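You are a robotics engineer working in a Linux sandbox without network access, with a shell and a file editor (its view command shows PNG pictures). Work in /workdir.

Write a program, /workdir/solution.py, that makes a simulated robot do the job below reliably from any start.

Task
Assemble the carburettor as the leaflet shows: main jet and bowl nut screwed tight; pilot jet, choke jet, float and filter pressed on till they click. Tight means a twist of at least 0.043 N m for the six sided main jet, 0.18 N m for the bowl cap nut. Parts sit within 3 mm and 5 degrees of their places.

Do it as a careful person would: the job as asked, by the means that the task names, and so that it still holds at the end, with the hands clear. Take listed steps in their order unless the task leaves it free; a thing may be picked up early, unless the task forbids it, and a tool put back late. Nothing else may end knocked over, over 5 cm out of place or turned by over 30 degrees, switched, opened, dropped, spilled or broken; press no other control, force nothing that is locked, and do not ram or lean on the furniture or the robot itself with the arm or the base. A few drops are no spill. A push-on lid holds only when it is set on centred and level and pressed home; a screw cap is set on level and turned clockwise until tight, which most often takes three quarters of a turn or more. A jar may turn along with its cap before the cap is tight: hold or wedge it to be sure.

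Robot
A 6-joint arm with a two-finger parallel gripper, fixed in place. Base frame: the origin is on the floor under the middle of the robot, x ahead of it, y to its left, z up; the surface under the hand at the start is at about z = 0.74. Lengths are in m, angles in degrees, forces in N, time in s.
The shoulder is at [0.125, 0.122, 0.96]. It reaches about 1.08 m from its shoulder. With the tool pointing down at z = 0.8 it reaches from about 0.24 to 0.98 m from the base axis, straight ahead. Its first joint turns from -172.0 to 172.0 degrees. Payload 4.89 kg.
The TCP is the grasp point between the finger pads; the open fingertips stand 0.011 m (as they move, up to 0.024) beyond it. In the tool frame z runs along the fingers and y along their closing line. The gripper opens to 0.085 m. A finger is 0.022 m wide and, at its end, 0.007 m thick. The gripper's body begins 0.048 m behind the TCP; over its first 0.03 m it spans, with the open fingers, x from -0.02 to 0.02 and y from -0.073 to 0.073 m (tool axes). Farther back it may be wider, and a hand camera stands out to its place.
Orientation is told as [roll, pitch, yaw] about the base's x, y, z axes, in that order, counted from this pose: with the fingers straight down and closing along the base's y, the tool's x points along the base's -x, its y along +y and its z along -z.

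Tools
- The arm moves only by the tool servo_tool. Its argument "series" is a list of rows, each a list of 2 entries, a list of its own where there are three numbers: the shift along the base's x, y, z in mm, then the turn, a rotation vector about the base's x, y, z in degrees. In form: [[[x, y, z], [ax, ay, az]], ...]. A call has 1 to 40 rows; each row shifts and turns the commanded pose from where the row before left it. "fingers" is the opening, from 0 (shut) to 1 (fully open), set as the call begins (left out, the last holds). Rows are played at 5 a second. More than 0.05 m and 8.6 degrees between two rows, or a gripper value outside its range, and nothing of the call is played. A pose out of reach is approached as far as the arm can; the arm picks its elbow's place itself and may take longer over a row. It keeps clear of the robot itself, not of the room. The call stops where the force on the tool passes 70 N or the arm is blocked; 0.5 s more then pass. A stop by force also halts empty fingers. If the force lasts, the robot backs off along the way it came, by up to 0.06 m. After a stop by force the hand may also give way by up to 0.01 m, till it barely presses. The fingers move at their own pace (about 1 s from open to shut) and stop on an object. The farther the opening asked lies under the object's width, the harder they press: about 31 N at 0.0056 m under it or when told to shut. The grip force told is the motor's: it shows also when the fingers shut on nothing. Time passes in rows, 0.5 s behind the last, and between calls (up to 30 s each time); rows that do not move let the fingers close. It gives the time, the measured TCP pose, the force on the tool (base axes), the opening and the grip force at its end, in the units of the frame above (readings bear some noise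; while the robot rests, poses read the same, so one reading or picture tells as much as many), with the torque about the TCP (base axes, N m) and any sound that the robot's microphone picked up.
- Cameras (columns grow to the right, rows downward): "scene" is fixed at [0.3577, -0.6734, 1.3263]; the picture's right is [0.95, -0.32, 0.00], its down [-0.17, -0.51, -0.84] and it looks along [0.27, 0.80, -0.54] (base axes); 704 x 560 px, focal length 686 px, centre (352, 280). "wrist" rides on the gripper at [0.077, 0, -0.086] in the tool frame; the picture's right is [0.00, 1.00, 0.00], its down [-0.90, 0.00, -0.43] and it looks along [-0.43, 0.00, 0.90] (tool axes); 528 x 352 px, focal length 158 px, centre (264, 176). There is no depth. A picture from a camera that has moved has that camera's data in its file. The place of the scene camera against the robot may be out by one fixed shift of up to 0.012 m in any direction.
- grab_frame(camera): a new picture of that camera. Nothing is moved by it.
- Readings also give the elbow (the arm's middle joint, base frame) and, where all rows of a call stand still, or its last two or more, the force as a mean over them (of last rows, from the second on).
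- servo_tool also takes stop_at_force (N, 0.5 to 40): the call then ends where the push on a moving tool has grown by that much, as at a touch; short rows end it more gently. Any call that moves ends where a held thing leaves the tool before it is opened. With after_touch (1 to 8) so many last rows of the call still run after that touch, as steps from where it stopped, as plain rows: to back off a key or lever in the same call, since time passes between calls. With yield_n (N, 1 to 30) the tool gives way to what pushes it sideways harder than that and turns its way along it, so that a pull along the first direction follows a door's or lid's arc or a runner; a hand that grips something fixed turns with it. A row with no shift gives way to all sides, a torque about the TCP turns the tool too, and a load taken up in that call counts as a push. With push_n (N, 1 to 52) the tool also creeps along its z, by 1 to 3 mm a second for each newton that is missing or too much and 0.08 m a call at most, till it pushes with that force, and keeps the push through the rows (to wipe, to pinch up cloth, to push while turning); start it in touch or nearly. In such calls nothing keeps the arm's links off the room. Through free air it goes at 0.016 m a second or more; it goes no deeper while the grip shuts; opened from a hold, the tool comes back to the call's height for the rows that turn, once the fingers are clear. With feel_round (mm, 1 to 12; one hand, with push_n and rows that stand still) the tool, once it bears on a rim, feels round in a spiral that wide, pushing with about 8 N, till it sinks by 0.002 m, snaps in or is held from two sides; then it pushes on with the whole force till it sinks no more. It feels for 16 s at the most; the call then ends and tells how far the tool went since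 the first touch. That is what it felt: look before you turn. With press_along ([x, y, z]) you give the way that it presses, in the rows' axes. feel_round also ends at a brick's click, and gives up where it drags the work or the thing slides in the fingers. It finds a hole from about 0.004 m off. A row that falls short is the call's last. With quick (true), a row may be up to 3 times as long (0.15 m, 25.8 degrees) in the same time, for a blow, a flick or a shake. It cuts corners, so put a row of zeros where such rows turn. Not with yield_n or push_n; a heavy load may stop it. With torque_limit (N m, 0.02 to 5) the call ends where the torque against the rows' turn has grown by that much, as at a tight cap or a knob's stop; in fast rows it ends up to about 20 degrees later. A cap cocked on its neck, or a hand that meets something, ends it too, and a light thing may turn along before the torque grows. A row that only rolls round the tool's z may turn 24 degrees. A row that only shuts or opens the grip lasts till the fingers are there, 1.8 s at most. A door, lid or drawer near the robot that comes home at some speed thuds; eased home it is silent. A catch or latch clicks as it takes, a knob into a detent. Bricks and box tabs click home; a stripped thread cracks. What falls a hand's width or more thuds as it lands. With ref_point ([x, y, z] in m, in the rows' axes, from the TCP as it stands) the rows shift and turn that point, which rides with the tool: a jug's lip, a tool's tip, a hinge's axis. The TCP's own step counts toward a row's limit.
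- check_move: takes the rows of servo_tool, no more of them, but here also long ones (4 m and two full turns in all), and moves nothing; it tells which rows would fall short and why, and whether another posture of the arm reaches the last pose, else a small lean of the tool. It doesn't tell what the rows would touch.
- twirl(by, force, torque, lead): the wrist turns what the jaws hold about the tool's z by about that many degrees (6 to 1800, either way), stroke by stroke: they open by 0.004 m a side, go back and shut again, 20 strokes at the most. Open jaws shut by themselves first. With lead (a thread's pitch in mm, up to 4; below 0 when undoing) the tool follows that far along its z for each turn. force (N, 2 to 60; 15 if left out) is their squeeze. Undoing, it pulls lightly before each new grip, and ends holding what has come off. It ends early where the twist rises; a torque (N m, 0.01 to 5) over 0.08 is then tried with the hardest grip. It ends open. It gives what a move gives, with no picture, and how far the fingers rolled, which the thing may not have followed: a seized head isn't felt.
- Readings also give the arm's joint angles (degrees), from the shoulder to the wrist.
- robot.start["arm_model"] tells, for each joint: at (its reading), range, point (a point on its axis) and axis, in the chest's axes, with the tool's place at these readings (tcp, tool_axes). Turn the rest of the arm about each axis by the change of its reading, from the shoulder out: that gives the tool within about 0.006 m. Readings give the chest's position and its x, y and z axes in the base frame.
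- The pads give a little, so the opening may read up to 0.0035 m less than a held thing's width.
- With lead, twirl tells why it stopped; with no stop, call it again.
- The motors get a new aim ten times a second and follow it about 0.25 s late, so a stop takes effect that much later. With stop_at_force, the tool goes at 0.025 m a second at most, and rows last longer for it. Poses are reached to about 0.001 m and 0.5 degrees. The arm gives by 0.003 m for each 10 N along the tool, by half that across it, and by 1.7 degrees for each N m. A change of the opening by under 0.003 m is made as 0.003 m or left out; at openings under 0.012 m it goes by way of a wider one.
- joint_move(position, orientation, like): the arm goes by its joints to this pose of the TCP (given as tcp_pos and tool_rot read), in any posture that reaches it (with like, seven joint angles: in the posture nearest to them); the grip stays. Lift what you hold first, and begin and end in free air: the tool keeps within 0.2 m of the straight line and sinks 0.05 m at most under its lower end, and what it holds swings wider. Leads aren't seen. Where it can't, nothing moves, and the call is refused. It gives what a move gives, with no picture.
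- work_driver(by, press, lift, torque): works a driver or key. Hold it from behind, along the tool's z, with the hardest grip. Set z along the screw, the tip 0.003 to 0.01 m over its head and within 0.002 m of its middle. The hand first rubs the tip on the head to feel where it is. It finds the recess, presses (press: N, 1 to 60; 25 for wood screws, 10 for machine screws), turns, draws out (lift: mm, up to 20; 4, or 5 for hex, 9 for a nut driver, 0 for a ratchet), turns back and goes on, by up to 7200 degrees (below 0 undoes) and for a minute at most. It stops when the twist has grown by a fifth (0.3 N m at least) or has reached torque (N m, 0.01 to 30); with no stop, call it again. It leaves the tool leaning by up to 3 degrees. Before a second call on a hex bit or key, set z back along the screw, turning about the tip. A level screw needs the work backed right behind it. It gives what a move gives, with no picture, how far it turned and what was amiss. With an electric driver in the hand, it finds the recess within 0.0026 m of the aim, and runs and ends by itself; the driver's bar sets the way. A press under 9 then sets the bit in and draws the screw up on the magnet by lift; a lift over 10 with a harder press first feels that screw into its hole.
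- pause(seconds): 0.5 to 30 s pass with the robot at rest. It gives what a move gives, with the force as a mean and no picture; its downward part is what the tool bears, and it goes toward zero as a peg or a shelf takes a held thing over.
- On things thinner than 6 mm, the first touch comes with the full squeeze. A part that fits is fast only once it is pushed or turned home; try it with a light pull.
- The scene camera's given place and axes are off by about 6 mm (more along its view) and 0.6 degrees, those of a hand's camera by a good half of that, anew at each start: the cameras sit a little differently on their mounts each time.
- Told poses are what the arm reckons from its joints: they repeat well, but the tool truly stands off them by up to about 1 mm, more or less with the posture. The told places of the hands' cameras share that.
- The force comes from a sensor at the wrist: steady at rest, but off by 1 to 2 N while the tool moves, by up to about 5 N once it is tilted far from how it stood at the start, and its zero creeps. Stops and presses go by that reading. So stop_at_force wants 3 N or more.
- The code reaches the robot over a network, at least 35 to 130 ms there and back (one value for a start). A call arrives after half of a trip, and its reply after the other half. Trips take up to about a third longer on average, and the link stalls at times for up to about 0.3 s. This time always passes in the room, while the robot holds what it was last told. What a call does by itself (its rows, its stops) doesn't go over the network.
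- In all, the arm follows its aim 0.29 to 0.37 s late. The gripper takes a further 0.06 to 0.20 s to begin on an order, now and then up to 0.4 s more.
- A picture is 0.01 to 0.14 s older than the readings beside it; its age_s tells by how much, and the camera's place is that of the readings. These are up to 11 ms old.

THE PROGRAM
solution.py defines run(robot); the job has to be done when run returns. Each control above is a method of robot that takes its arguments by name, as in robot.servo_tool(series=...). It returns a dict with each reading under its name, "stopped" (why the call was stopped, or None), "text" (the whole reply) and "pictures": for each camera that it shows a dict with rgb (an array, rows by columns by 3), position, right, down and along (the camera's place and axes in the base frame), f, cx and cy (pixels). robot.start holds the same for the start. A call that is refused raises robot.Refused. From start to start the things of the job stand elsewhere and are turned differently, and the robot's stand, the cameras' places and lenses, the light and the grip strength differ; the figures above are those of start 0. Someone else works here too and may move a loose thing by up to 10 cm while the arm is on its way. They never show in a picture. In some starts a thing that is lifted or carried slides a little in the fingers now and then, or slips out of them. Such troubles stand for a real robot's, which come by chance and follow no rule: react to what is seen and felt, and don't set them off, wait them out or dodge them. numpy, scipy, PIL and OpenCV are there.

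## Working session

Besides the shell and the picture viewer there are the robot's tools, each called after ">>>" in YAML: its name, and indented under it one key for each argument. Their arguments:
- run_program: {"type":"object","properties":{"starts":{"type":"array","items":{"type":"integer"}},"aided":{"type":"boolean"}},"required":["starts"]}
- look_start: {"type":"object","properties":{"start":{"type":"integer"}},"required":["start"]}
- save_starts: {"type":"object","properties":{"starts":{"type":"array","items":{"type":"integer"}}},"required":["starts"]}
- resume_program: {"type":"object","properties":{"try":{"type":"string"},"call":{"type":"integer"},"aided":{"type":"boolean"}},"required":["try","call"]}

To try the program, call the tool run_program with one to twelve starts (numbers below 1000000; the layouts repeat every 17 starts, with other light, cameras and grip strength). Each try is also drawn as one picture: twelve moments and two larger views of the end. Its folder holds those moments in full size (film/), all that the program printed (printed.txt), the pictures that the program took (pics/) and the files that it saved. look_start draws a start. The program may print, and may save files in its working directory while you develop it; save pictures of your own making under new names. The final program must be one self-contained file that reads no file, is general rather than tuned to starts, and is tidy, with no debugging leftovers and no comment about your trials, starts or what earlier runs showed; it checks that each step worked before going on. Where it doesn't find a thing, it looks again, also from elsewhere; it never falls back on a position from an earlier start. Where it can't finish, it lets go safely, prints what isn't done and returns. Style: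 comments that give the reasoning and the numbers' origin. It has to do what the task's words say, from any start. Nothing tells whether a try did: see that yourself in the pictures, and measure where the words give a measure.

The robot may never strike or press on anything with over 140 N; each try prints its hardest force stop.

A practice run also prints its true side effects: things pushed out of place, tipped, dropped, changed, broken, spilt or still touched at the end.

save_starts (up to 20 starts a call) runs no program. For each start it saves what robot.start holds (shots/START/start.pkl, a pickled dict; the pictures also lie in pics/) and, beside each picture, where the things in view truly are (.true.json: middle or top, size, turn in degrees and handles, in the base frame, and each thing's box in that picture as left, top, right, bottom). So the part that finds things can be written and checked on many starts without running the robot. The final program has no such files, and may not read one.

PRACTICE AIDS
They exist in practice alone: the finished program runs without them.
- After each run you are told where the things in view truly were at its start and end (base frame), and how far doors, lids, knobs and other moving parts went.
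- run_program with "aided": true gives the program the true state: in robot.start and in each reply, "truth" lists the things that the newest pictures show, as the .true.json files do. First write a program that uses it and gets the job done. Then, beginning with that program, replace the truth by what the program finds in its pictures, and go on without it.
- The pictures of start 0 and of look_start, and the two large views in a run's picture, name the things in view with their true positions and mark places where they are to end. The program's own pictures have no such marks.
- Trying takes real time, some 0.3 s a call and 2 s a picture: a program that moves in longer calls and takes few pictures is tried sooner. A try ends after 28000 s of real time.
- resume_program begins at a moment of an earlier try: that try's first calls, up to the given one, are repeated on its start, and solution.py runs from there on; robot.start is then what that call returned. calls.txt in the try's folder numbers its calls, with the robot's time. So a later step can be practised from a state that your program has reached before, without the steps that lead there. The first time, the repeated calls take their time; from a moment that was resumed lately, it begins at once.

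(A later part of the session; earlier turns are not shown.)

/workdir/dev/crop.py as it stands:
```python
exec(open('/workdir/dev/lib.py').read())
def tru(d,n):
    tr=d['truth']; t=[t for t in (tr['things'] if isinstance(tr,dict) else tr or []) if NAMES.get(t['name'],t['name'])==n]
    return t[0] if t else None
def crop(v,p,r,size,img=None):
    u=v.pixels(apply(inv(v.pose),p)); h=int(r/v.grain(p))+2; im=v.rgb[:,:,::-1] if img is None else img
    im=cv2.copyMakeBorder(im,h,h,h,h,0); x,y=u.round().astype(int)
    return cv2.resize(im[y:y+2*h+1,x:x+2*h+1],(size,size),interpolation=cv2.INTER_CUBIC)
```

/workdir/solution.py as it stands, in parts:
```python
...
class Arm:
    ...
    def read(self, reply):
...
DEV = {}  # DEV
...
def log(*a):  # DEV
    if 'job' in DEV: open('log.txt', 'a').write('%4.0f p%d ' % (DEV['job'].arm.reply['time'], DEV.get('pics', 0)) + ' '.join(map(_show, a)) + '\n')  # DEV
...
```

```bash
cd /workdir && cat src/h_plan.py src/j_dev.py dev/drop.py
```

```text
# ---------------------------------------------------------------------------
# How each part is held and where it goes.
# ---------------------------------------------------------------------------

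def grasps(width, z, x=0.0, tilt=0.0, along=0.0, spin=0.0):
    """A grasp with the camera on either side, as (tool pose in the part's frame, width).

    The fingers close along the part's y, after a spin about its axis. They come from its top,
    or tilted from there toward its x. The point `along` mm from the middle of the pads' tip
    edge is at (x, z) of the part.
    """
    G = turn(z=spin) @ shift(x, 0, z) @ turn(y=tilt) @ shift(-along, 0, fingertip(width)) @ DOWN
    return [(G, width), (G @ turn(z=180), width)]


def lying_grasps(width, z, depth):
    """Grasps of a lying part round the point z of its axis, reaching `depth` below the axis.

    They take it in the corner of the pads, with the hand tilted, so that the same tilt the
    other way stands it upright.
    """
    found = []
    for tilt in (45, 38, 52, 32, 62):
        slope = np.tan(np.radians(tilt))
        found += grasps(width, z + np.clip(depth * (slope - 1 / slope) / 2, -4, 4), -depth, tilt, -11)
    return found


def flat_grasps(width, spin=0):
    """Grasps of a thin, flat part by its edge.

    The pads' tips are bevelled by 2 mm, so upright they have to reach under the part. Where it lies
    flat on something, only their corners get hold of it.
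    """
    return (grasps(width, -3, spin=spin) + grasps(width, 0, tilt=45, along=11, spin=spin)
            + grasps(width, 0, tilt=32, along=11, spin=spin))


def pinches(name, pose):
    """Grasps from all sides that only serve to lay a part elsewhere, as (drawback, grasp, width).

    Pinched askew, the part turns in the fingers, so grasps square to it have the least drawback.
    """
    skin = apply(pose, SKINS[name])
    middle, low = apply(pose, SHAPES[name].middle), skin[:, 2].min()
    lying = abs(pose[2, 2]) < 0.5
    axis = heading(pose[:3, 2] if lying else pose[:3, 0])
    for yaw in range(0, 360, 15):
        frame = shift(*middle[:2], low) @ turn(z=axis + yaw)
        x, y, z = apply(inv(frame), skin).T
        askew = abs(wrap(yaw, 90)) / 45 + 0.3 * (abs(wrap(yaw, 180)) > 45) if lying or name in SAME_AFTER else 0
        for along in np.array([0, -0.5, 0.5, -1, 1]) * (7 + 0.3 * x.max()):
            covered = y[np.abs(x - along) < 11]
            width, tips = np.ptp(covered), 0.6 + 0.2 * max(z.max() - 10, 0)
            for tilt in (0, -25, 25, -45, 45) if width < FULL_OPENING - 10 else ():
                lowest = tips + 11 * abs(np.sin(np.radians(tilt)))
                G = inv(pose) @ frame @ shift(along, covered.min() + width / 2, lowest) @ grasps(width, 0, tilt=tilt)[0][0]
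                if not tilt or along * tilt <= 0 and abs(along) > 3:
                    yield askew + 0.06 * abs(along) + 0.01 * abs(tilt), G, width


class Fit(NamedTuple):
    """A part's place in the body's frame and how to get it there. Heights count from the seat."""
    seat: np.ndarray  # its pose when it's home
    turn: int         # the step in which it may be turned about its axis there (360: one way only)
    entry: float      # from this height on it can touch the body
    inside: float     # at this height it's surely past the rim
    release: float    # the hand takes it at least this deep
    push: float       # the force that takes it past the rim (N)
    grasps: list


FITS = {
    'choke jet': Fit(shift(-21, -13, 84.5), 15, 8.5, 4.8, 3.2, 10, lying_grasps(9.8, 15, 4.4) + grasps(9.8, 11)),
    'pilot jet': Fit(shift(-21, 13, 84.5), 15, 8.2, 4.8, 3.2, 10, lying_grasps(7.8, 15, 3.4) + grasps(7.8, 11)),
    'needle': Fit(shift(16, 0, 83.3), 15, 8.7, 6.2, 4.7, 3.5,
                  grasps(5, 10, along=-5) + grasps(5, 10, along=-7.5) + lying_grasps(5, 12.5, 2.1)),
    'tube': Fit(shift(0, 0, 92.4), 15, 25.6, 14, 10, 8, grasps(11, 23.5) + lying_grasps(11, 29, 5)),
    'main jet': Fit(shift(0, 0, 120.1), 15, 4.7, 4.2, 2.6, 5, lying_grasps(10.3, 9.5, 4) + grasps(9, 5, spin=90)),
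    'float': Fit(shift(6.9, 0, 88.2) @ turn(z=-90), 360, 6, 2.4, 0, 6, grasps(46, 4, 1, spin=90)),
    'gasket': Fit(shift(0, 0, 80) @ turn(z=90), 180, 4, 3.2, 1, 3, flat_grasps(68) + flat_grasps(60.2, 90)),
    'bowl': Fit(shift(0, 0, 81.5) @ turn(z=90), 180, 52, 7, 0, 8,
                grasps(58.2, 12, spin=90) + grasps(66.4, 12) + grasps(58.2, 20, spin=90) + grasps(66.4, 20)),
    'washer': Fit(shift(0, 0, 112.5), 15, 21, 4.9, 3.2, 3.5, flat_grasps(24.2)),
    'nut': Fit(shift(0, 0, 114), 15, 19, 13, 0, 6, grasps(22, 6, spin=90) + grasps(22, 12, spin=90)
               + grasps(25.4, 17, -9, 45, -11) + grasps(25.4, 6, -9, 135, 11)),
    'filter': Fit(shift(26.1, -50.5, 73.8), 15, 11.7, 5, 0, 10, lying_grasps(22, 29, 9.5) + grasps(22, 25)),
}
# Width across the flats, height of the fingertips over the part's lower end, how much higher it stands
# when it's put on, the squeeze (N), the twist (N m: 1.4 times the least that is asked) and the pitch.
THREADS = {'main jet': (9, 6.3, 2.4, 20, 0.06, 0.8), 'nut': (22, 6, 3.8, 25, 0.25, 1.0)}


def turns(step):
    return [turn(z=angle) for angle in range(0, 360, step)]


def usable(T, slant=0.2):
    """The fingers close about level, and the hand leans less than the 63 degrees at which it meets the table."""
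    return abs(T[2, 1]) < slant and -T[2, 2] > 0.45


def ways_to_pick(name, pose, G, width, room):
    """[(room, part pose, opening), ...] for a grasp, the best first. The poses differ by the part's symmetry."""
    ways = []
    for P in (pose @ S for S in turns(SAME_AFTER.get(name, 15))):
        T = P @ G
        # A part that isn't round has to be taken as it leans.
        if usable(T, 0.45 if name in SAME_AFTER else 0.2):
            for spare in (10, 6):
                # The fingers want 1.5 mm beside the part, which counts as room too.
                least = min(room.from_above(T, (width, width + spare), 0.5, underside(name, pose)), spare / 2 - 0.5)
                ways.append((least - 0.003 * abs(room.arm.posture(T)[1]), P, width + spare))
                if least > 2.5:
                    break
    return sorted(ways, key=lambda way: -way[0])


def ways_to_fit(name, body, G, width, room):
    """[(room, seat pose, height over the seat at which to let go), ...] for a grasp, the best first."""
    fit, ways = FITS[name], []
    for S in (body @ fit.seat @ S for S in turns(fit.turn)):
        T = S @ G
        if usable(T):
            for height in sorted({0, fit.release / 2, fit.release}):
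                least = min(room.from_above(raised(T, height), (width, width + 5), -1), 4)
                ways.append((least - 0.004 * abs(room.arm.posture(T)[1]) - 0.3 * height / fit.inside, S, height))
                if least > 1.5 or least < -8:
                    break
    return sorted(ways, key=lambda way: -way[0])


class Planner:
    """Chooses among a part's grasps by the room that the hand has where it lies and at its seat."""

    EASY = 1.0   # mm of room that are worth no detour

    def __init__(self, name, body, room):
        self.name, self.body, self.room = name, body, room
        self.fittings = {}

    def own_picks(self, pose):
        return [(min(least, 2.5), G, width, P, opening) for G, width in FITS[self.name].grasps
                for least, P, opening in ways_to_pick(self.name, pose, G, width, self.room)[:1] if least > 0]

    def picks(self, pose):
        """The best few ways to pick the part up, each as (grasp, width, part pose, opening)."""
        ways = self.own_picks(pose)
        for drawback, G, width in pinches(self.name, pose) if self.name not in ('gasket', 'washer') else ():
            for spare in (10, 6, 4):
                least = min(self.room.from_above(pose @ G, (width, width + spare), -0.5, underside(self.name, pose)),
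                            spare / 2 - 0.5)
                if least > -0.5:
                    ways.append((min(least, 2.6) - drawback, G, width, pose, width + spare))
        return [way[1:] for way in sorted(ways, key=lambda way: -way[0])[:10]]

    def direct(self, pose):
        """(room, grasp's number, pick, seat, height to let go) for the best way from the pose to the seat, or None."""
        plans = []
        for k, (G, width) in enumerate(FITS[self.name].grasps):
            picks = ways_to_pick(self.name, pose, G, width, self.room)
            if picks and picks[0][0] > 0:
                if k not in self.fittings:
                    self.fittings[k] = ways_to_fit(self.name, self.body, G, width, self.room)
                for room, seat, height in self.fittings[k][:1]:
                    # At the seat all is known to half a millimetre, and a graze only ends the push early.
                    if room > -1.5:
                        plans.append((min(picks[0][0], room + 3), k, (G, width, *picks[0][1:]), seat, height))
            if plans and plans[-1][0] > 1.9:
                break
        return max(plans, key=lambda plan: plan[0] - 0.05 * plan[1], default=None)


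DEV = {}  # DEV
TRUE_NAMES = {'needle': 'float needle', 'tube': 'emulsion tube', 'gasket': 'bowl gasket', 'bowl': 'drilled float bowl', 'washer': 'fibre washer', 'main jet': 'six sided main jet', 'float': 'twin float', 'nut': 'bowl cap nut', 'filter': 'fuel filter'}  # DEV
def _show(a):  # DEV
    if isinstance(a, np.ndarray) and a.shape == (4, 4): return '<%s|%s>' % (_show(a[:3, 3]), _show(rotvec(a)))  # DEV
    if isinstance(a, np.ndarray): return ','.join('%.1f' % x for x in a.ravel())  # DEV
    if isinstance(a, (float, np.floating)): return '%.2f' % a  # DEV
    if isinstance(a, str) and a.startswith('stopped in'): return a.split(':')[1][:22]  # DEV
    return str(a)  # DEV
def log(*a):  # DEV
    if 'job' in DEV: open('log.txt', 'a').write('%4.0f p%d ' % (DEV['job'].arm.reply['time'], DEV.get('pics', 0)) + ' '.join(map(_show, a)) + '\n')  # DEV
def _told(self, name, pose=None):  # DEV
    pose = self.poses[name] if pose is None else pose  # DEV
    tr = DEV.get('truth') or []  # DEV
    for t in tr['things'] if isinstance(tr, dict) else tr:  # DEV
        if t['name'] == TRUE_NAMES.get(name, name): return 'TRUE ' + _show(np.array(t['centre']) * 1000 - apply(pose, SHAPES[name].middle)) + ' tilt %s' % t['tilt']  # DEV
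    return ''  # DEV
World.told = _told  # DEV
def _look(self):  # DEV
    import pickle  # DEV
    r = self.arm.robot.grab_frame(camera='wrist'); DEV['truth'] = r.get('truth'); DEV['pics'] = DEV.get('pics', 0) + 1  # DEV
    job = DEV['job']; p = dict(r['pictures']['wrist']); p['rgb'] = cv2.imencode('.png', np.asarray(p['rgb']))[1]  # DEV
    pickle.dump(dict(time=self.arm.reply['time'], pic=p, hand=(self.arm.pose, self.arm.width), held=job.held, poses=self.poses, fitted=self.fitted, corr=self.camera.correction, bench=self.bench, origins=self.origins, truth=r.get('truth')), open('looks.pkl', 'ab'))  # DEV
    return View(r['pictures']['wrist'], self.camera, (self.arm.pose, self.arm.width))  # DEV
World.look = _look  # DEV
_run = run  # DEV
def run(robot):  # DEV
    if robot.start['time'] < 1: return _run(robot)  # DEV
    import pickle  # DEV
    name = open('/workdir/dev/resume.txt').read().split()[0]  # DEV
    robot.start['arm_model'] = pickle.load(open('/workdir/shots/%d/start.pkl' % (int(name.split('start')[1]) % 17), 'rb'))['arm_model']  # DEV
    f, L = open('/workdir/runs/%s/looks.pkl' % name, 'rb'), []  # DEV
    try:  # DEV
        while True: L.append(pickle.load(f))  # DEV
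    except EOFError: pass  # DEV
    if 'time' not in L[0]:  # DEV
        for d, t in zip(L, [float(l.split()[1]) for l in open('/workdir/runs/%s/calls.txt' % name) if 'grab_frame' in l]): d['time'] = t  # DEV
    d = ([d for d in L if d['time'] <= robot.start['time'] + 0.5] or L[:1])[-1]  # DEV
    def survey(w):  # DEV
        w.poses, w.fitted, w.camera.correction, w.bench, w.table = d['poses'], d['fitted'], d['corr'], d['bench'], d['bench'][0]  # DEV
        w.arm.opening = w.arm.width  # DEV
        w.first_views = [View(dict(x['pic'], rgb=cv2.imdecode(x['pic']['rgb'], 1)), w.camera, x['hand']) for x in L[:15]]; w.origins = d.get('origins', {})  # DEV
        if 'experiment' in globals(): experiment(DEV['job'])  # DEV
    World.survey = survey  # DEV
    _install = Job.install  # DEV
    Job.install = lambda job, n: None if n in job.world.fitted else _install(job, n)  # DEV
    _run(robot)  # DEV
def say(job, *a):  # DEV
    r = job.arm.reply; print(' '.join(map(_show, a)), 'w%.1f g%.0f F%s' % (job.arm.width, r['grasp_force'], _show(job.arm.force)), _show(r['stopped'] or ''), r.get('heard') or '')  # DEV
def true_of(job, name):  # DEV
    job.world.look(); tr = DEV.get('truth') or []  # DEV
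    return next((t for t in (tr['things'] if isinstance(tr, dict) else tr) if t['name'] == TRUE_NAMES.get(name, name)), None)  # DEV
import random
_servo, _carry = Arm.servo, Job.carry
DROPPED = set()
def carry(job, goal):
    name = job.held[0]
    if name not in DROPPED and name in DROP and norm((goal - job.world.body)[:2, 3]) < 75:
        DROPPED.add(name); DEV['drop'] = name
    try: return _carry(job, goal)
    finally: DEV.pop('drop', None)
def servo(arm, rows, **o):
    if 'drop' in DEV and len(rows) > 4:
        name = DEV.pop('drop'); k = max(1, int(len(rows) * random.uniform(*SPAN)))
        _servo(arm, rows[:k], **o); arm.opening = min(arm.width + 14, 85); r = _servo(arm, [STILL] * 3)
        job = DEV['job']; at = arm.pose @ inv(job.held[1]); t = true_of(job, name)
        log('DROP', name, inv(job.world.body) @ at, '->', t and apply(inv(job.world.body), np.array(t['centre']) * 1000), t and t['tilt'])
        r['stopped'] = 'the held thing left the tool'; return r
    return _servo(arm, rows, **o)
Arm.servo, Job.carry = servo, carry
DROP, SPAN = PARTS, (0.05, 0.75)
DEV['go on'] = True
```

```bash
cd /workdir && cat src/i_job.py
```

```text
# ---------------------------------------------------------------------------
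# The job.
# ---------------------------------------------------------------------------

TOUCH = 4.0    # N; the least push that stands clear of the force sensor's errors

# First opening beyond the part's width, step (mm) and the squeeze that is enough (N): the gasket is
# a frail frame, and a hard squeeze flips the washer on edge.
LIGHT_GRIPS = {'gasket': (0.5, 0.25, 1.5), 'washer': (-1.5, 0.7, 6)}

SLIM = ('choke jet', 'pilot jet', 'needle', 'tube', 'filter')

# Offsets (mm) at which a part is offered to its seat, till it goes in.
# They lie along and across the pads; a part can slide along them, but not across.
OFFSETS = sorted(((u, v) for u in np.arange(-3, 3.1) for v in (-1, 0, 1)), key=lambda o: o[0] ** 2 + 3 * o[1] ** 2)[:11]


class Job:
    def __init__(self, robot):
        self.arm = Arm(robot)
        self.world = World(self.arm)
        self.held = None       # (name, tool pose in the part's frame, width)
        self.last_seen = None  # where the part in work left the fingers
        self.views = None      # pictures that have just shown where it is
        self.seated = None     # its seat, once it is let go there
        self.homes = {}        # where the thin parts were set out
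        self.clicks = 0        # how many were heard before it was put in

    # -- Handling ------------------------------------------------------------

    def carry(self, goal):
        name, G, _ = self.held
        self.world.travel(goal, apply(inv(G), SHAPES[name].corners))
        self.check_grip()

    def check_grip(self):
        if self.arm.reply['grasp_force'] < 0.6 or self.arm.width < self.held[2] - 3:
            raise Slipped('it slipped out of the fingers')

    def close_on(self, name, width):
        """Shuts the fingers: hard on what bears it, step by step on the two thin parts."""
        arm = self.arm
        if name not in LIGHT_GRIPS:
            arm.grip(0)
        else:
            # The squeeze grows by 6 N a millimetre. The fingers ignore steps under 3 mm,
            # so each trial begins from a wider opening.
            first, step, force = LIGHT_GRIPS[name]
            for opening in np.arange(width + first, width - 5, -step):
                arm.grip(width + 6)
                if arm.grip(opening)['grasp_force'] >= force:
                    break
        log('grip', name, arm.width, arm.reply['grasp_force'])  # DEV

    def pick(self, name, views, G, width, pose, opening, square=True):
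        """With `square`, the part has to be as wide in the fingers as the grasp says."""
        arm, world, shape = self.arm, self.world, SHAPES[name]
        arm.opening = opening
        world.failed.append(pose @ G)  # till it has worked
        world.travel(raised(pose @ G, CLEAR))
        # A last look, as someone may have moved the part meanwhile.
        view, others = world.look(), world.others(name)
        score = likeness([view], shape, pose, others)
        log('last look', name, score, world.told(name))  # DEV
        if score is not None and score < 0.15:
            raise Trouble('it was moved')
        pose = refine(views + [view], shape, pose, (1, 1, 0, 0, 0, 2), (1, 0, 0), others)
        T = pose @ G
        # Where the pads come within 2 mm of what the part lies on, they feel for it: that tells
        # the part's height better than the pictures do.
        spare = apply(T, box(*hand_boxes(opening)[0, :6]))[:, 2].min() - underside(name, pose)
        feel = -1 < spare < 2
        arm.settle(raised(T, CLEAR))
        if not arm.lower(T[2, 3] + 6, TOUCH, 5):
            arm.settle(raised(T, 6))
            touched = arm.lower(T[2, 3] - feel * (spare + 3), TOUCH, 1.5)
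            if feel and touched and abs(arm.pose[2, 3] - T[2, 3] + spare) < 2:
                log('felt', arm.pose[2, 3] - T[2, 3] + spare)  # DEV
                pose = raised(pose, arm.pose[2, 3] - T[2, 3] + spare)
        log('at part', inv(G) @ inv(pose) @ arm.pose, arm.reply['stopped'])  # DEV
        if arm.pose[2, 3] - T[2, 3] > 2:
            raise Trouble('the fingers met something above it')
        world.origins.setdefault(name, world.foot(name))
        self.close_on(name, width)
        if arm.reply['grasp_force'] < 1.5 or arm.width < 3 or square and abs(arm.width - width) > 1 + 0.12 * width:
            world.misses.append(world.foot(name))
            arm.grip(opening)
            raise Trouble('the fingers did not close on it')
        # The fingers centre and square the part, but leave it where it was along the pads.
        slide = (inv(arm.pose) @ pose @ G)[:3, 3]
        self.held = name, G @ shift(-slide[0], 0, -slide[2]), arm.width
        del world.poses[name]
        arm.aim = arm.pose
        arm.move(raised(arm.aim, 20), step=8)
        self.check_grip()
        world.failed.pop()
        world.look(); log('lifted', world.told(name, arm.pose @ inv(self.held[1])))  # DEV

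    def let_go(self, spare):
        self.arm.grip(min(self.held[2] + spare, FULL_OPENING))
        self.held = None
        self.arm.move(raised(self.arm.aim, 25), step=10)

    def lay_down(self, pose):
        name, G, _ = self.held
        T = pose @ G
        self.carry(raised(T, CLEAR))
        self.arm.lower(T[2, 3] + 8, TOUCH, 5) or self.arm.lower(T[2, 3] - 4, 3, 1.5)
        log('laid', name, self.arm.pose[2, 3] - T[2, 3])  # DEV
        self.let_go(8)
        self.world.poses[name] = pose
        self.world.used.append(self.world.foot(name))

    def places(self, name, G, width, near):
        """Poses on free bench in which a part that is held so can be laid, the roomiest first."""
        room = self.world.room(name)
        # The thin parts are best laid back on their ribs.
        if name in self.homes:
            yield from (way[1] for way in ways_to_pick(name, self.homes[name], G, width, room)[:1] if way[0] > 1)
        for spot in self.world.free_spots(name, near):
            for rest, period in RESTS[name]:
                for yaw in range(0, max(period, 1), 30):
                    ways = ways_to_pick(name, shift(*spot) @ turn(z=yaw) @ rest, G, width, room)
                    if ways and ways[0][0] > 2.5:
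                        yield ways[0][1]

    def detour(self, planner, pose, plan):
        """A way to pick the part up, and a place to lay it from which it is easier to take."""
        ways = []
        for pick in planner.picks(pose):
            for place in islice(self.places(planner.name, *pick[:2], pose[:3, 3]), 24):
                # It won't lie there just as planned.
                nearly = (shift(*place[:3, 3] + (d, d, 0)) @ turn(z=2 * d) @ shift(*-place[:3, 3]) @ place for d in (0, -3, 3))
                if all((planner.direct(T) or [0])[0] > (plan[0] + 0.7 if plan else 0) for T in nearly):
                    return pick, place
                ways.append((pick, place))
        # It may take two moves: first to where more grasps have room, then upright.
        return max(ways[:24], key=lambda way: way[1][2, 2] + 0.1 * len(planner.own_picks(way[1]))) if ways and not plan else None

    def take(self, name):
        """Picks the part up so that it can go to its seat, laying it elsewhere first if need be.

        Returns the seat's pose in the body's frame, and the height over it at which to let go.
        """
        world = self.world
        for _ in range(4):
            views = self.views or world.locate(name, self.last_seen)
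            self.views, self.last_seen, pose = None, None, world.poses[name]
            if name in SET_OUT_AT and underside(name, pose) > world.table + SET_OUT_AT[name][0] - 2:
                self.homes.setdefault(name, pose)
            planner = Planner(name, world.body, world.room(name))
            plan = planner.direct(pose)
            log('plan', name, pose, plan and (round(plan[0], 1), plan[1]))  # DEV
            detour = self.detour(planner, pose, plan) if plan is None or plan[0] < Planner.EASY else None
            if detour:
                log('detour', detour[1])  # DEV
                self.pick(name, views, *detour[0], square=False)
                self.lay_down(detour[1])
                continue
            if plan is None:
                break
            _, _, pick, seat, height = plan
            self.pick(name, views, *pick)
            return inv(world.body) @ seat, height
        raise Trouble('the hand has no room to take it')

    # -- Fitting -------------------------------------------------------------

    def offer(self, name, seat, height):
        """Brings the held part into its seat, as deep as it goes under a light push."""
        arm, world, fit = self.arm, self.world, FITS[name]
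        G = self.held[1]
        self.carry(raised(world.body @ seat @ G, fit.entry + 6))
        # The arm's told poses are off by up to 1 mm, with its posture: so the body is seen anew from here.
        view, part = world.look(), arm.pose @ inv(G)
        body = refine([view], SHAPES['body'], world.body, (1, 1, 0.3, 0, 0, 0.2), (1, 0, 0),
                      world.others('body') + [(SHAPES[name], part)])
        seen = refine([view], SHAPES[name], part, (2, 0, 2, 0, 4, 0), (3, 2, 1, 0), world.others(), arm.pose)  # DEV
        log('hover', name, 'body', inv(world.body) @ body, 'hand', inv(arm.pose) @ seen @ inv(part) @ arm.pose, likeness([view], SHAPES[name], part, world.others()), likeness([view], SHAPES[name], seen, world.others()), world.told(name, part))  # DEV
        T, clear = body @ seat @ G, fit.entry + 3
        for u, v in OFFSETS:
            aside = np.cross(u * T[:3, 1], (0, 0, 1)) + v * T[:3, 1]
            arm.point(shift(*aside + (0, 0, clear)) @ T, inv(G)[:3, 3])
            log('aimed', inv(body @ seat) @ arm.pose @ inv(G))  # DEV
            arm.lower(T[2, 3] + height - 0.5, fit.push, 1.2)
            self.check_grip()
            depth = arm.pose[2, 3] - T[2, 3]
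            log('offer', name, u, v, inv(body @ seat) @ arm.pose @ inv(G), arm.force, arm.reply['stopped'])  # DEV
            # After a push on the rim, a slim part may have swung aside in the fingers and passed outside.
            if depth < fit.inside and ((u, v) == (0, 0) or name not in SLIM):
                return body @ seat
            # A part that has slid down in the fingers seems to stand too high, though it's in its seat.
            if name in SLIM + ('main jet', 'float') and depth < fit.entry + 3:
                if self.hemmed_in(body[:3, 0] if name == 'float' else T[:3, 1]):
                    return body @ seat
            if not fit.inside < depth < fit.entry + 3:
                break
            clear = max(clear, depth + 3)
            arm.move(raised(arm.aim, clear - depth), step=8)
        raise Trouble('it does not go into its place')

    def hemmed_in(self, way):
        """Whether the held part, lifted off what it stands on, meets a wall within 2.5 mm on both sides."""
        start = self.arm.aim
        lifted = raised(start, 1)
        self.arm.move(lifted)
        walled = all(self.arm.move(shift(*side * way) @ lifted, step=0.7, rest=2, stop_at_force=3) for side in (2.5, -2.5))
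        self.arm.move(lifted, *[start] * walled, rest=2)
        log('hemmed', walled)  # DEV
        return walled

    def push_till_click(self, lowest):
        """Pushes straight down, harder each time: a push fit takes 6 to 30 N."""
        for force in (18, 26, 34):
            if self.arm.clicks == self.clicks:
                self.arm.lower(lowest - force / 3 - 2, force, 1)
                log('push', force, self.arm.pose[2, 3] - lowest, self.arm.clicks - self.clicks)  # DEV
        if self.arm.clicks == self.clicks:
            raise Trouble('it did not click')

    def feel_top(self, name, seat):
        """Touches the part's top with the shut fingertips. Returns how much higher it stands than it should."""
        arm, room = self.arm, self.world.room(name)
        top = SHAPES[name].corners[:, 2].max()
        T = max((seat @ grasps(0, top, along=along, spin=spin)[0][0]
                 for along in (0, -5, 5) for spin in range(0, 360, 15)),
                key=lambda T: min(room.from_above(T, 0, -1), 2) - 0.1 * norm((T - seat)[:2, 3])
                - 0.003 * abs(arm.posture(T)[1] - arm.posture(arm.aim)[1]))
        self.world.travel(raised(T, 25))
        arm.grip(0)
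        arm.settle(raised(T, 8))
        arm.lower(T[2, 3] - 4, TOUCH, 1.5)
        log('feel', name, arm.pose[2, 3] - T[2, 3], arm.reply['stopped'])  # DEV
        return arm.pose[2, 3] - T[2, 3]

    def screw(self, name, seat):
        """Turns the part clockwise by its flats till the twist has twice in a row reached its mark."""
        arm, room = self.arm, self.world.room(name)
        flats, tips, start, squeeze, torque, lead = THREADS[name]
        if self.held is None:
            T = max((raised(seat @ S @ grasps(flats, tips, spin=90)[0][0], start) for S in turns(60)),
                    key=lambda T: min(room(T, flats + 8), 1) - 0.01 * abs(arm.posture(T)[1] + 30))
            arm.opening = flats + 8
            self.world.travel(raised(T, 20))
            arm.settle(raised(T, 10))
            if arm.lower(T[2, 3], TOUCH, 2):
                raise Trouble('the fingers do not fit round it')
        self.held, tight = None, 0
        # Both threads are about three turns long.
        for _ in range(5):
            reply = arm.read(arm.robot.twirl(by=480, force=squeeze, torque=torque, lead=lead))
            arm.aim, arm.opening = arm.pose, arm.width
            log('twirl', name, (inv(seat) @ arm.pose)[:3, 3] - (0, 0, fingertip(flats) + tips), reply.get('fingers rolled'), reply['stopped'])  # DEV
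            stopped = 'rose to the torque' in (reply['stopped'] or '')
            tight = tight + 1 if stopped and (tight == 0 or reply['fingers rolled'] < 30) else int(stopped)
            if tight == 2:
                break
        arm.move(raised(arm.aim, 25), step=10)
        if tight < 2:
            raise Trouble('it does not come tight')

    def inspect(self, name, seat):
        """Looks whether the part lies in its seat. If it lies askew, it is to be taken from there."""
        world, shape = self.world, SHAPES[name]
        world.poses[name] = seat
        views, others = world.look_at(apply(seat, shape.middle), (150, 185, 230)), world.others(name)
        del world.poses[name]
        poses = [refine(views, shape, raised(seat, z), (2, 2, 2, 4, 4, 3 * (name in SAME_AFTER)), (3, 2, 1, 0), others)
                 for z in (0, 2.5, 5)]
        score, pose = max(((likeness(views, shape, T, others) or 0, T) for T in poses), key=lambda f: f[0])
        off = norm(apply(pose, shape.corners) - apply(seat, shape.corners)).max()
        log('inspect', name, score, inv(seat) @ pose, off, world.told(name, seat))  # DEV
        if score < 0.25:
            raise Missing('it is not seen in its place')
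        if off > 2.3:
            world.poses[name], self.views = pose, views
            raise Missing('it lies askew')

    def secure(self, name, seat):
        """Presses or screws home a part that stands in its seat, and checks that it is there."""
        if name in ('gasket', 'bowl', 'washer'):
            return self.inspect(name, seat)
        if name in THREADS:
            self.screw(name, seat)
        off = self.feel_top(name, seat)
        if off < -2.5:
            raise Missing('it is not felt in its place')
        if name in ('choke jet', 'pilot jet'):
            self.push_till_click(self.arm.pose[2, 3] - off)
        elif off > 1.5:
            lowest = self.arm.pose[2, 3] - off
            self.arm.lower(lowest, 10, 1.2)
            raise Trouble(f'it stood {off:.1f} mm too high')
        self.arm.move(raised(self.arm.aim, 25), step=10)

    def install(self, name):
        if self.seated is None:
            seat, height = self.take(name)
            self.clicks = self.arm.clicks
            seat = self.offer(name, seat, height)
            # These two would tip under a fingertip, so they are pushed home in the grasp.
            if name in ('float', 'filter'):
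                self.push_till_click((seat @ self.held[1])[2, 3])
            # An upright hand stays round the nut, but lets it settle level on its thread.
            if name == 'nut' and self.held[1][2, 2] < -0.99:
                self.arm.grip(self.held[2] + 5)
            else:
                self.let_go(5)
            self.seated = seat
        if name not in ('float', 'filter'):
            self.secure(name, self.seated)
        log('done', name)  # DEV
        self.world.poses[name] = self.seated
        self.world.fitted.add(name)

    def recover(self, trouble):
        """Gets the hand empty and clear after a mishap."""
        arm = self.arm
        arm.aim = arm.pose
        if isinstance(trouble, Missing):
            self.seated, self.last_seen = None, self.world.body[:3, 3]
        if self.held and not isinstance(trouble, Slipped):
            with suppress(Slipped):
                self.put_aside()
        if self.held:
            name, G, _ = self.held
            self.last_seen, self.held = self.world.foot(name, arm.pose @ inv(G)), None
            self.world.look(); log('SLIP', name, inv(self.world.body) @ arm.pose @ inv(G), self.world.told(name, arm.pose @ inv(G)))  # DEV
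        # The robot may tell of the same slip once more as the hand moves off.
        with suppress(Slipped):
            arm.move(raised(arm.aim, 30), step=10)

    def put_aside(self):
        """Lays the held part on free bench or, with no way there, on what is under it."""
        arm, (name, G, width) = self.arm, self.held
        arm.move(raised(arm.aim, 20), step=8)
        for place in islice(self.places(name, G, width, arm.pose[:3, 3]), 0, 20, 5):
            try:
                return self.lay_down(place)
            except Slipped:
                raise
            except Trouble:
                arm.move(raised(arm.aim, 20), step=8)
        arm.lower(self.world.table, TOUCH, 5)
        self.last_seen = self.world.foot(name, arm.pose @ inv(G))
        self.let_go(8)

    def assemble(self):
        """Fits the parts in their order. Later ones cover earlier ones, so it ends at one that won't go in."""
        self.world.survey()
        log('survey', {n: self.world.foot(n)[:2].round().tolist() for n in self.world.poses})  # DEV
        for name in PARTS:
            self.views = self.last_seen = self.seated = None
            patience = 10
            while name not in self.world.fitted and patience > 0:
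                try:
                    self.install(name)
                except (Trouble, self.arm.robot.Refused) as trouble:
                    print(f'{name}: {trouble}')
                    log('TROUBLE', name, trouble)  # DEV
                    patience -= 5 if isinstance(trouble, Lost) else 1
                    self.recover(trouble)
            if name not in self.world.fitted:
                if DEV.get('go on'): log('GIVEN UP', name); continue  # DEV
                return


def run(robot):
    job = Job(robot)
    DEV['job'] = job  # DEV
    try:
        job.assemble()
    except (Trouble, robot.Refused) as trouble:
        print(trouble)
        job.recover(trouble)
    job.arm.move(raised(job.arm.aim, 80), step=20)
    left = [name for name in PARTS if name not in job.world.fitted]
    print('Not fitted: ' + ', '.join(left) if left else 'The carburettor is assembled.')
```

```bash
cd /workdir && cat > final.sh <<'E'
#!/bin/bash
# final.sh: the program without development lines
cd /workdir; cat src/[a-i]_*.py | grep -v '# DEV$' > solution.py; python3 -c "import ast;ast.parse(open('solution.py').read())"; grep -n 'DEV\|log(' solution.py | grep -v np.log; wc -l solution.py
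E
chmod +x final.sh && ./final.sh; python3 -m pyflakes solution.py 2>&1 | head; cat dev/t23.py; sed -n 1,60p dev/bench.py; cat dev/lg.sh
```

```text
1918 solution.py
python3.13: No module named pyflakes
exec(open('/workdir/dev/bench.py').read().split("if __name__")[0])
r='037_start24'; L=looks(r); d=L[80]; w=world_of(r,d); w.poses['filter']=twist([812.9,-83.7,751.6,104.4,-37.5,104.4]); w.arm.aim=w.arm.pose=L[79]['hand'][0]
job=Job(FakeRobot(7)); job.world=w; job.arm=w.arm
pl=Planner('filter',w.body,w.room('filter')); pick,place=job.detour(pl,w.poses['filter'],None)
G,width,P,op=pick; goal=raised(P@G,CLEAR); arm=w.arm
print(inv(w.body)@goal, arm.posture(goal)[:3], arm.posture(arm.aim)[:3],op)
room=Room(arm,w.table+CLEAR-12,w.poses)
print([round(room(raised(goal,z),(op,85)),1) for z in range(0,200,16)])
print([round(room(raised(goal,z),(op,op)),1) for z in range(0,200,16)])
print([round(room(raised(arm.aim,z),(op,85)),1) for z in range(0,200,16)])
# offline vision benchmark: python3 bench.py survey|close [run regex] [parts]
exec(open('/workdir/dev/crop.py').read())
import re,os
cv2.setNumThreads(1)
def cases(pat):
    return [r for r in sorted(os.listdir('/workdir/runs')) if re.search(pat,r) and os.path.exists(f'/workdir/runs/{r}/looks.pkl') and os.path.exists(f'/workdir/runs/{r}/log.txt')]
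def loglines(r): return [(int(l.split()[1][1:]),' '.join(l.split()[2:])) for l in open(f'/workdir/runs/{r}/log.txt')]
def truths(L,upto):
    th={}
    for d in L[1:upto+1]:
        tr=d['truth']; th.update({NAMES.get(t['name'],t['name']):t for t in (tr['things'] if isinstance(tr,dict) else tr or [])})
    return th
def world_of(r,d,only=None):
    w=World(Arm(FakeRobot(int(r.split('start')[1])%17))); w.poses={n:T for n,T in d['poses'].items() if only is None or n in only}
    w.fitted=set(d['fitted']); w.bench=d['bench']; w.table=w.body[2,3]; w.camera.correction=d['corr']; return w
def err(n,T,t): return norm(apply(T,SHAPES[n].middle)-np.array(t['centre'])*1000)
def tilt(T): return np.degrees(np.arccos(np.clip(T[2,2],-1,1)))
def survey_case(r):
    L=looks(r); n=[p for p,l in loglines(r) if l.startswith('survey')]
    if not n: return None
    n=n[0]; d=L[n+1]; w=world_of(r,d,('body','leaflet','other leaflet')); n=min(n,15)
    V=[view_of(x,d['corr']) for x in L[1:n+1]]; return w,V,truths(L,n)
def close_cases(r):
    L=looks(r); out=[]
    for p,l in loglines(r):
        m=re.match(r'(close|see) ([a-z ]+?)( \[.*)?$',l)
        if m and p<len(L):
            n=m.group(2); t=tru(L[p],n) or tru(L[p-1],n)
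            out.append((n,p,t,L))
    return out
def do_survey(r):
    c=survey_case(r)
    if c is None: return ''
    w,V,th=c; t0=time.time(); w.find_body=lambda:V[:7]; sw=iter([V[7:],[]]); w.sweep=lambda yaw=0:next(sw); w.survey()
    out=[]
    for n in PARTS+BOARDS:
        if n not in w.poses: out.append(n+' MISSED'); continue
        T=w.poses[n]; s=likeness(best_views(V,apply(T,SHAPES[n].middle),SHAPES[n].radius,w.others(n)),SHAPES[n],T,w.others(n)) or 0
        e=err(n,T,th[n]) if n in th else 0
        if e>5 or s<0.45: out.append('%s e%.0f s%.2f'%(n,e,s))
    return '%s %.0fs %s'%(r,time.time()-t0,'; '.join(out))
def do_close(r,parts=None):
    out=[]
    for n,p,t,L in close_cases(r):
        if parts and n not in parts or t is None or sum(q[1]==n for q in out)>2: continue
        d=L[p]; w=world_of(r,d); V=[view_of(L[p-1]),view_of(d)]; w.poses.pop(n,None)
        # where the two optical axes meet
        A=sum(np.eye(3)-np.outer(v.pose[:3,2],v.pose[:3,2]) for v in V); b=sum((np.eye(3)-np.outer(v.told[:3,2],v.told[:3,2]))@v.told[:3,3] for v in V)
        c=np.array(t['centre'])*1000; point=np.r_[c[:2]+(2,-1),w.table]
        if max(norm(v.pixels(apply(inv(v.pose),c))-v.centre) for v in V)>25: continue
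        w.look_closely=lambda *a:V
        ok=w.recognise(n,point,.33)
        if not ok: out.append((r,n,p,0,99,0,t['tilt'])); continue
        T=w.poses[n]; out.append((r,n,p,likeness(V,SHAPES[n],T,w.others(n)),err(n,T,t),tilt(T),t['tilt']))
    return out
if __name__=='__main__':
    from multiprocessing import Pool
    from functools import partial
    R=cases(sys.argv[2] if len(sys.argv)>2 else '^0(32|37|41)')
    with Pool(2) as P:
#!/bin/bash
# lg.sh run regex : compact log
grep -E "$2" /workdir/runs/$1/log.txt | sed -E 's/ the force on the tool/ F/; s/the twist at the wrist rose.*/TQ/; s/body <([^|]*)\|[^>]*>/b\1/; s/np.float64//; s/^ +//; s/-0\.0([,>| ])/0\1/g; s/([<,| ])0\.0([,>| ])/\10\2/g' | cut -c1-${3:-130}
```

>>> run_program:
  starts: [1000,1001,1002]

```text
start 1000: the program ran to its end; ended at 844 s after 358 calls; force stops 0; side effects: none; picture: runs/044_start1000/film.png
truly, at the start (base frame, m): float needle middle [0.447, -0.125, 0.748], turned 154.0 degrees; emulsion tube middle [0.699, 0.185, 0.756], turned -124.0 degrees; bowl gasket middle [0.52, -0.233, 0.755], turned -69.0 degrees; drilled float bowl middle [0.668, 0.067, 0.756], turned -66.0 degrees; fibre washer middle [0.505, -0.04, 0.758], turned -106.0 degrees; pilot jet middle [0.59, 0.084, 0.744], turned 173.0 degrees; choke jet middle [0.485, -0.138, 0.745], turned 142.0 degrees; six sided main jet middle [0.595, -0.194, 0.744], turned 79.0 degrees; twin float middle [0.558, 0.144, 0.749], turned 175.0 degrees; bowl cap nut middle [0.496, -0.37, 0.751], turned 83.0 degrees; fuel filter middle [0.611, -0.404, 0.751], turned -4.0 degrees; ribbed board middle [0.52, -0.233, 0.747], turned -69.0 degrees; carburettor leaflet middle [0.855, -0.163, 0.873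], turned -81.0 degrees; peg block middle [0.64, -0.36, 0.748], turned -90.0 degrees; jet block middle [0.494, 0.011, 0.748], turned -106.0 degrees; fifteen amp fuse middle [0.607, -0.49, 0.759], turned -90.0 degrees
truly, at the end (base frame, m): bowl gasket middle [0.6, -0.09, 0.821], turned -90.0 degrees; drilled float bowl middle [0.6, -0.09, 0.837], turned -90.0 degrees; fibre washer middle [0.6, -0.09, 0.854], turned -121.0 degrees; bowl cap nut middle [0.6, -0.09, 0.866], turned 73.0 degrees; fuel filter middle [0.626, -0.14, 0.84], turned -94.0 degrees; ribbed board middle [0.52, -0.233, 0.747], turned -69.0 degrees; carburettor leaflet middle [0.855, -0.163, 0.873], turned -81.0 degrees; peg block middle [0.64, -0.36, 0.748], turned -90.0 degrees; jet block middle [0.494, 0.011, 0.748], turned -106.0 degrees; fifteen amp fuse middle [0.607, -0.49, 0.759], turned -90.0 degrees; twenty amp fuse middle [0.607, -0.52, 0.759], turned -90.0 degrees; slotted block middle [0.58, -0.535, 0.748], turned -90.0 degrees; fifteen amp fuse middle [0.607, -0.55, 0.759], turned -90.0 degrees
The carburettor is assembled.

start 1001: the program ran to its end; ended at 885 s after 351 calls; force stops 0; side effects: none; picture: runs/044_start1001/film.png
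truly, at the start (base frame, m): emulsion tube middle [0.508, -0.019, 0.756], turned 170.0 degrees; bowl gasket middle [0.527, -0.16, 0.755], turned -83.0 degrees; drilled float bowl middle [0.623, -0.116, 0.756], turned -62.0 degrees; fibre washer middle [0.54, 0.116, 0.758], turned -90.0 degrees; pilot jet middle [0.523, 0.041, 0.744], turned -90.0 degrees; choke jet middle [0.414, -0.022, 0.745], turned 158.0 degrees; six sided main jet middle [0.477, -0.035, 0.744], turned 174.0 degrees; twin float middle [0.659, 0.133, 0.749], turned 148.0 degrees; bowl cap nut middle [0.51, -0.339, 0.751], turned -72.0 degrees; fuel filter middle [0.706, -0.037, 0.751], turned 102.0 degrees
truly, at the end (base frame, m): bowl gasket middle [0.6, 0.01, 0.821], turned -90.0 degrees; drilled float bowl middle [0.6, 0.01, 0.837], turned -90.0 degrees; bowl cap nut middle [0.6, 0.01, 0.866], turned -34.0 degrees; fuel filter middle [0.626, -0.04, 0.84], turned -60.0 degrees; ribbed board middle [0.527, -0.16, 0.747], turned -83.0 degrees; carburettor leaflet middle [0.852, 0.061, 0.873], turned -89.0 degrees; peg block middle [0.64, -0.26, 0.748], turned -90.0 degrees; jet block middle [0.515, 0.161, 0.748], turned -90.0 degrees; fifteen amp fuse middle [0.607, -0.39, 0.759], turned -90.0 degrees; ten amp fuse middle [0.553, -0.39, 0.759], turned -90.0 degrees; twenty amp fuse middle [0.607, -0.42, 0.759], turned -90.0 degrees; thirty amp fuse middle [0.553, -0.42, 0.759], turned -90.0 degrees; slotted block middle [0.58, -0.435, 0.748], turned -90.0 degrees; fifteen amp fuse middle [0.607, -0.45, 0.759], turned -90.0 degrees; ten amp fuse middle [0.553, -0.45, 0.759], turned -90.0 degrees
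The carburettor is assembled.

start 1002: the program ran to its end; ended at 1045 s after 439 calls; force stops 0; side effects: none; picture: runs/044_start1002/film.png
truly, at the start (base frame, m): float needle middle [0.624, 0.286, 0.748], turned -100.0 degrees; emulsion tube middle [0.638, -0.005, 0.756], turned -116.0 degrees; bowl gasket middle [0.608, -0.194, 0.755], turned -94.0 degrees; drilled float bowl middle [0.755, -0.205, 0.756], turned 157.0 degrees; fibre washer middle [0.685, 0.112, 0.758], turned -83.0 degrees; pilot jet middle [0.805, 0.009, 0.744], turned 2.0 degrees; choke jet middle [0.75, 0.244, 0.745], turned -8.0 degrees; six sided main jet middle [0.757, 0.161, 0.744], turned 79.0 degrees; twin float middle [0.581, 0.027, 0.749], turned 76.0 degrees; bowl cap nut middle [0.575, -0.08, 0.751], turned 65.0 degrees; fuel filter middle [0.651, -0.301, 0.751], turned 61.0 degrees; ribbed board middle [0.608, -0.194, 0.747], turned -94.0 degrees
truly, at the end (base frame, m): bowl gasket middle [0.7, -0.04, 0.821], turned -90.0 degrees; drilled float bowl middle [0.7, -0.04, 0.837], turned -89.0 degrees; bowl cap nut middle [0.7, -0.04, 0.866], turned 31.0 degrees; fuel filter middle [0.726, -0.09, 0.84], turned -65.0 degrees; ribbed board middle [0.608, -0.194, 0.747], turned -94.0 degrees; carburettor leaflet middle [0.966, -0.078, 0.873], turned -90.0 degrees; peg block middle [0.74, -0.31, 0.748], turned -90.0 degrees; jet block middle [0.655, 0.153, 0.748], turned -83.0 degrees; fifteen amp fuse middle [0.707, -0.44, 0.759], turned -90.0 degrees; ten amp fuse middle [0.653, -0.44, 0.759], turned -90.0 degrees; twenty amp fuse middle [0.707, -0.47, 0.759], turned -90.0 degrees; thirty amp fuse middle [0.653, -0.47, 0.759], turned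 -90.0 degrees; slotted block middle [0.68, -0.485, 0.748], turned -90.0 degrees; fifteen amp fuse middle [0.707, -0.5, 0.759], turned -90.0 degrees; ten amp fuse middle [0.653, -0.5, 0.759], turned -90.0 degrees
filter: it slipped out of the fingers
The carburettor is assembled.
```

View /workdir/runs/044_start1002/film.png

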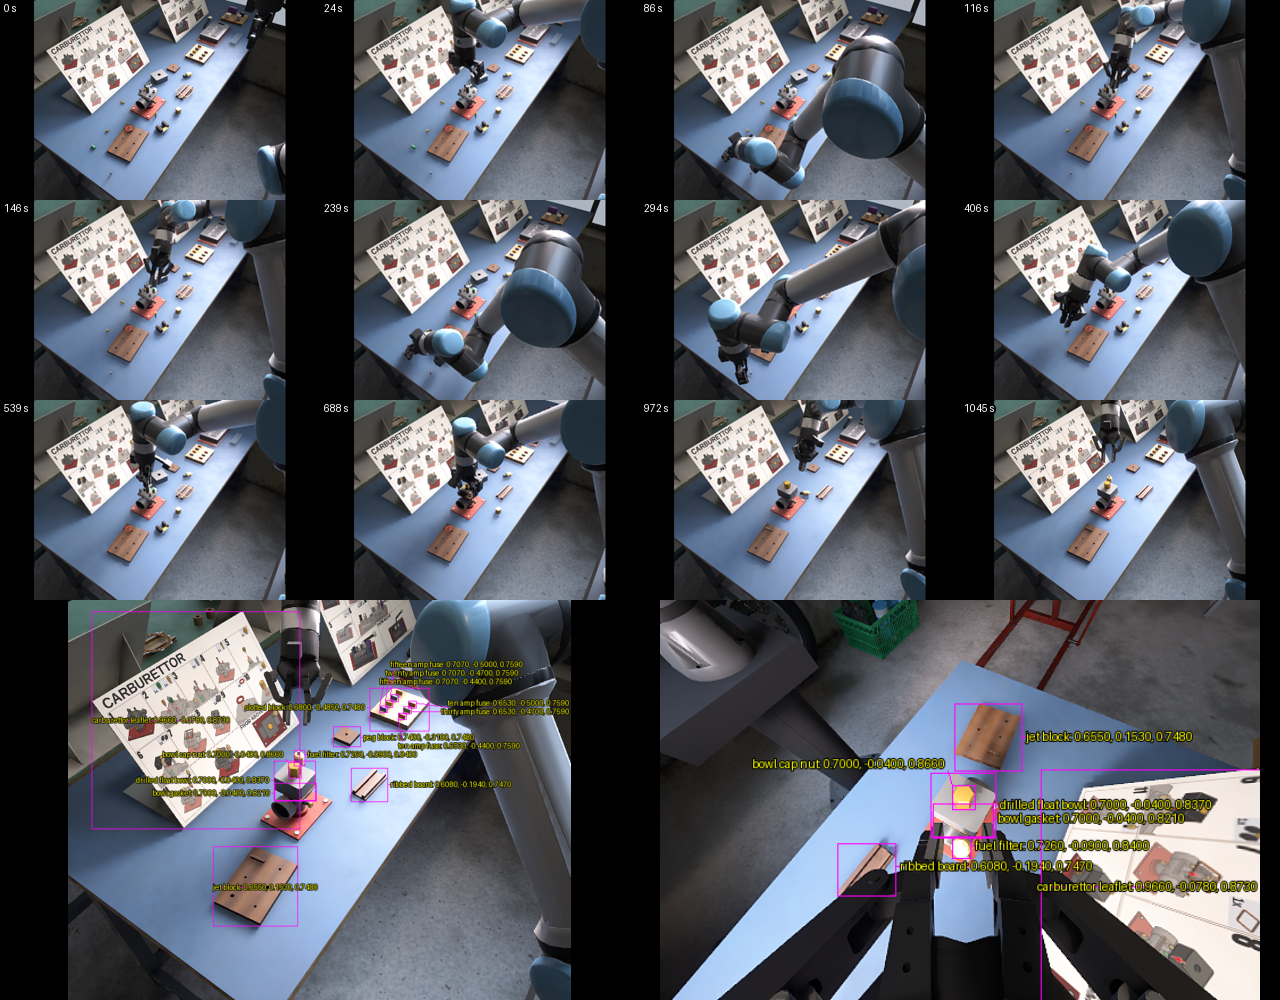

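```bash
cd /workdir; dev/lg.sh 043_start27 'main jet' 150 | head -70
```

```text
46 p15 survey {'body': [649.0, -90.0], 'leaflet': [922.0, -1.0], 'other leaflet': [890.0, -772.0], 'fuse block': [630.0, -543.0], 'jet block': [655.0,
928 p112   see main jet [0.73, 0.52, 0.51, 0.49]
928 p112 plan main jet <568.1,-158.6,744.7|-21.5,-88.1,-21.5> ((3.0), 0)
936 p113 last look main jet 0.65 TRUE 0.5,-0.3,-0.7 tilt 90
945 p113 grip main jet 10.30 24.90
952 p115 DROP main jet <-26.3,-20.5,144.1|-8.8,-26.8,-17.2> -> -66.5,-18.7,3.7 90
952 p115 TROUBLE main jet it slipped out of the fingers
952 p116 SLIP main jet <-26.3,-20.5,144.1|-8.8,-26.8,-17.2> TRUE -37.5,0.4,-145.9 tilt 90
977 p120   see main jet [0.69, 0.61, 0.6, 0.59]
977 p120 plan main jet <576.4,-109.5,744.7|-123.8,-7.4,-123.8> None
1009 p121 last look main jet 0.70 TRUE 0.4,-0.3,-0.7 tilt 90
1016 p121 grip main jet 0.00 15.20
1018 p121 TROUBLE main jet the fingers did not close on it
1038 p123   see main jet [0.69, 0.62, 0.62, 0.62]
1038 p123 plan main jet <577.7,-110.7,744.7|-121.1,-12.4,-121.1> None
1066 p124 last look main jet 0.65 TRUE 1.1,0.5,-0.7 tilt 90
1073 p124 grip main jet 9.50 25.30
1074 p124 TROUBLE main jet it slipped out of the fingers
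1074 p125 SLIP main jet <-71.4,-20.5,19.3|-122.2,-11.7,-121.6> TRUE 2.7,0.6,-15.5 tilt 90
1095 p129   see main jet [0.69, 0.61, 0.61, 0.61]
1095 p129 plan main jet <580.7,-112.4,744.7|-112.2,-27.0,-112.2> None
1126 p130 last look main jet 0.72 TRUE 0.7,0.5,-0.7 tilt 90
1133 p130 grip main jet 0.00 19.80
1134 p130 TROUBLE main jet the fingers did not close on it
1148 p132   see main jet [0.66, 0.57, 0.55, 0.55]
1148 p132 plan main jet <586.4,-104.3,744.7|126.8,-1.0,126.8> None
1183 p133 last look main jet 0.69 TRUE 0.3,-0.6,-0.7 tilt 90
1192 p133 grip main jet 0.00 15.20
1195 p133 TROUBLE main jet the fingers did not close on it
1223 p135   see main jet [0.69, 0.59, 0.58, 0.58]
1223 p135 plan main jet <586.5,-104.8,744.7|-126.8,-1.0,-126.8> None
1261 p136 last look main jet 0.65 TRUE 0.2,-0.3,-0.7 tilt 90
1271 p136 grip main jet 0.00 15.40
1273 p136 TROUBLE main jet the fingers did not close on it
1295 p138   see main jet [0.73, 0.6, 0.6, 0.58]
1295 p138 plan main jet <586.4,-104.6,744.7|125.7,-3.5,125.7> None
1322 p139 last look main jet 0.73 TRUE 0.3,-0.1,-0.7 tilt 90
1328 p139 grip main jet 0.00 15.00
1330 p139 TROUBLE main jet the fingers did not close on it
1432 p169   see main jet [0.22, 0.2, 0.19, 0.19]
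1441 p171   see main jet [0.27, 0.24, 0.22, 0.22]
1441 p171 TROUBLE main jet it was not found on the bench
1446 p171 GIVEN UP main jet
```

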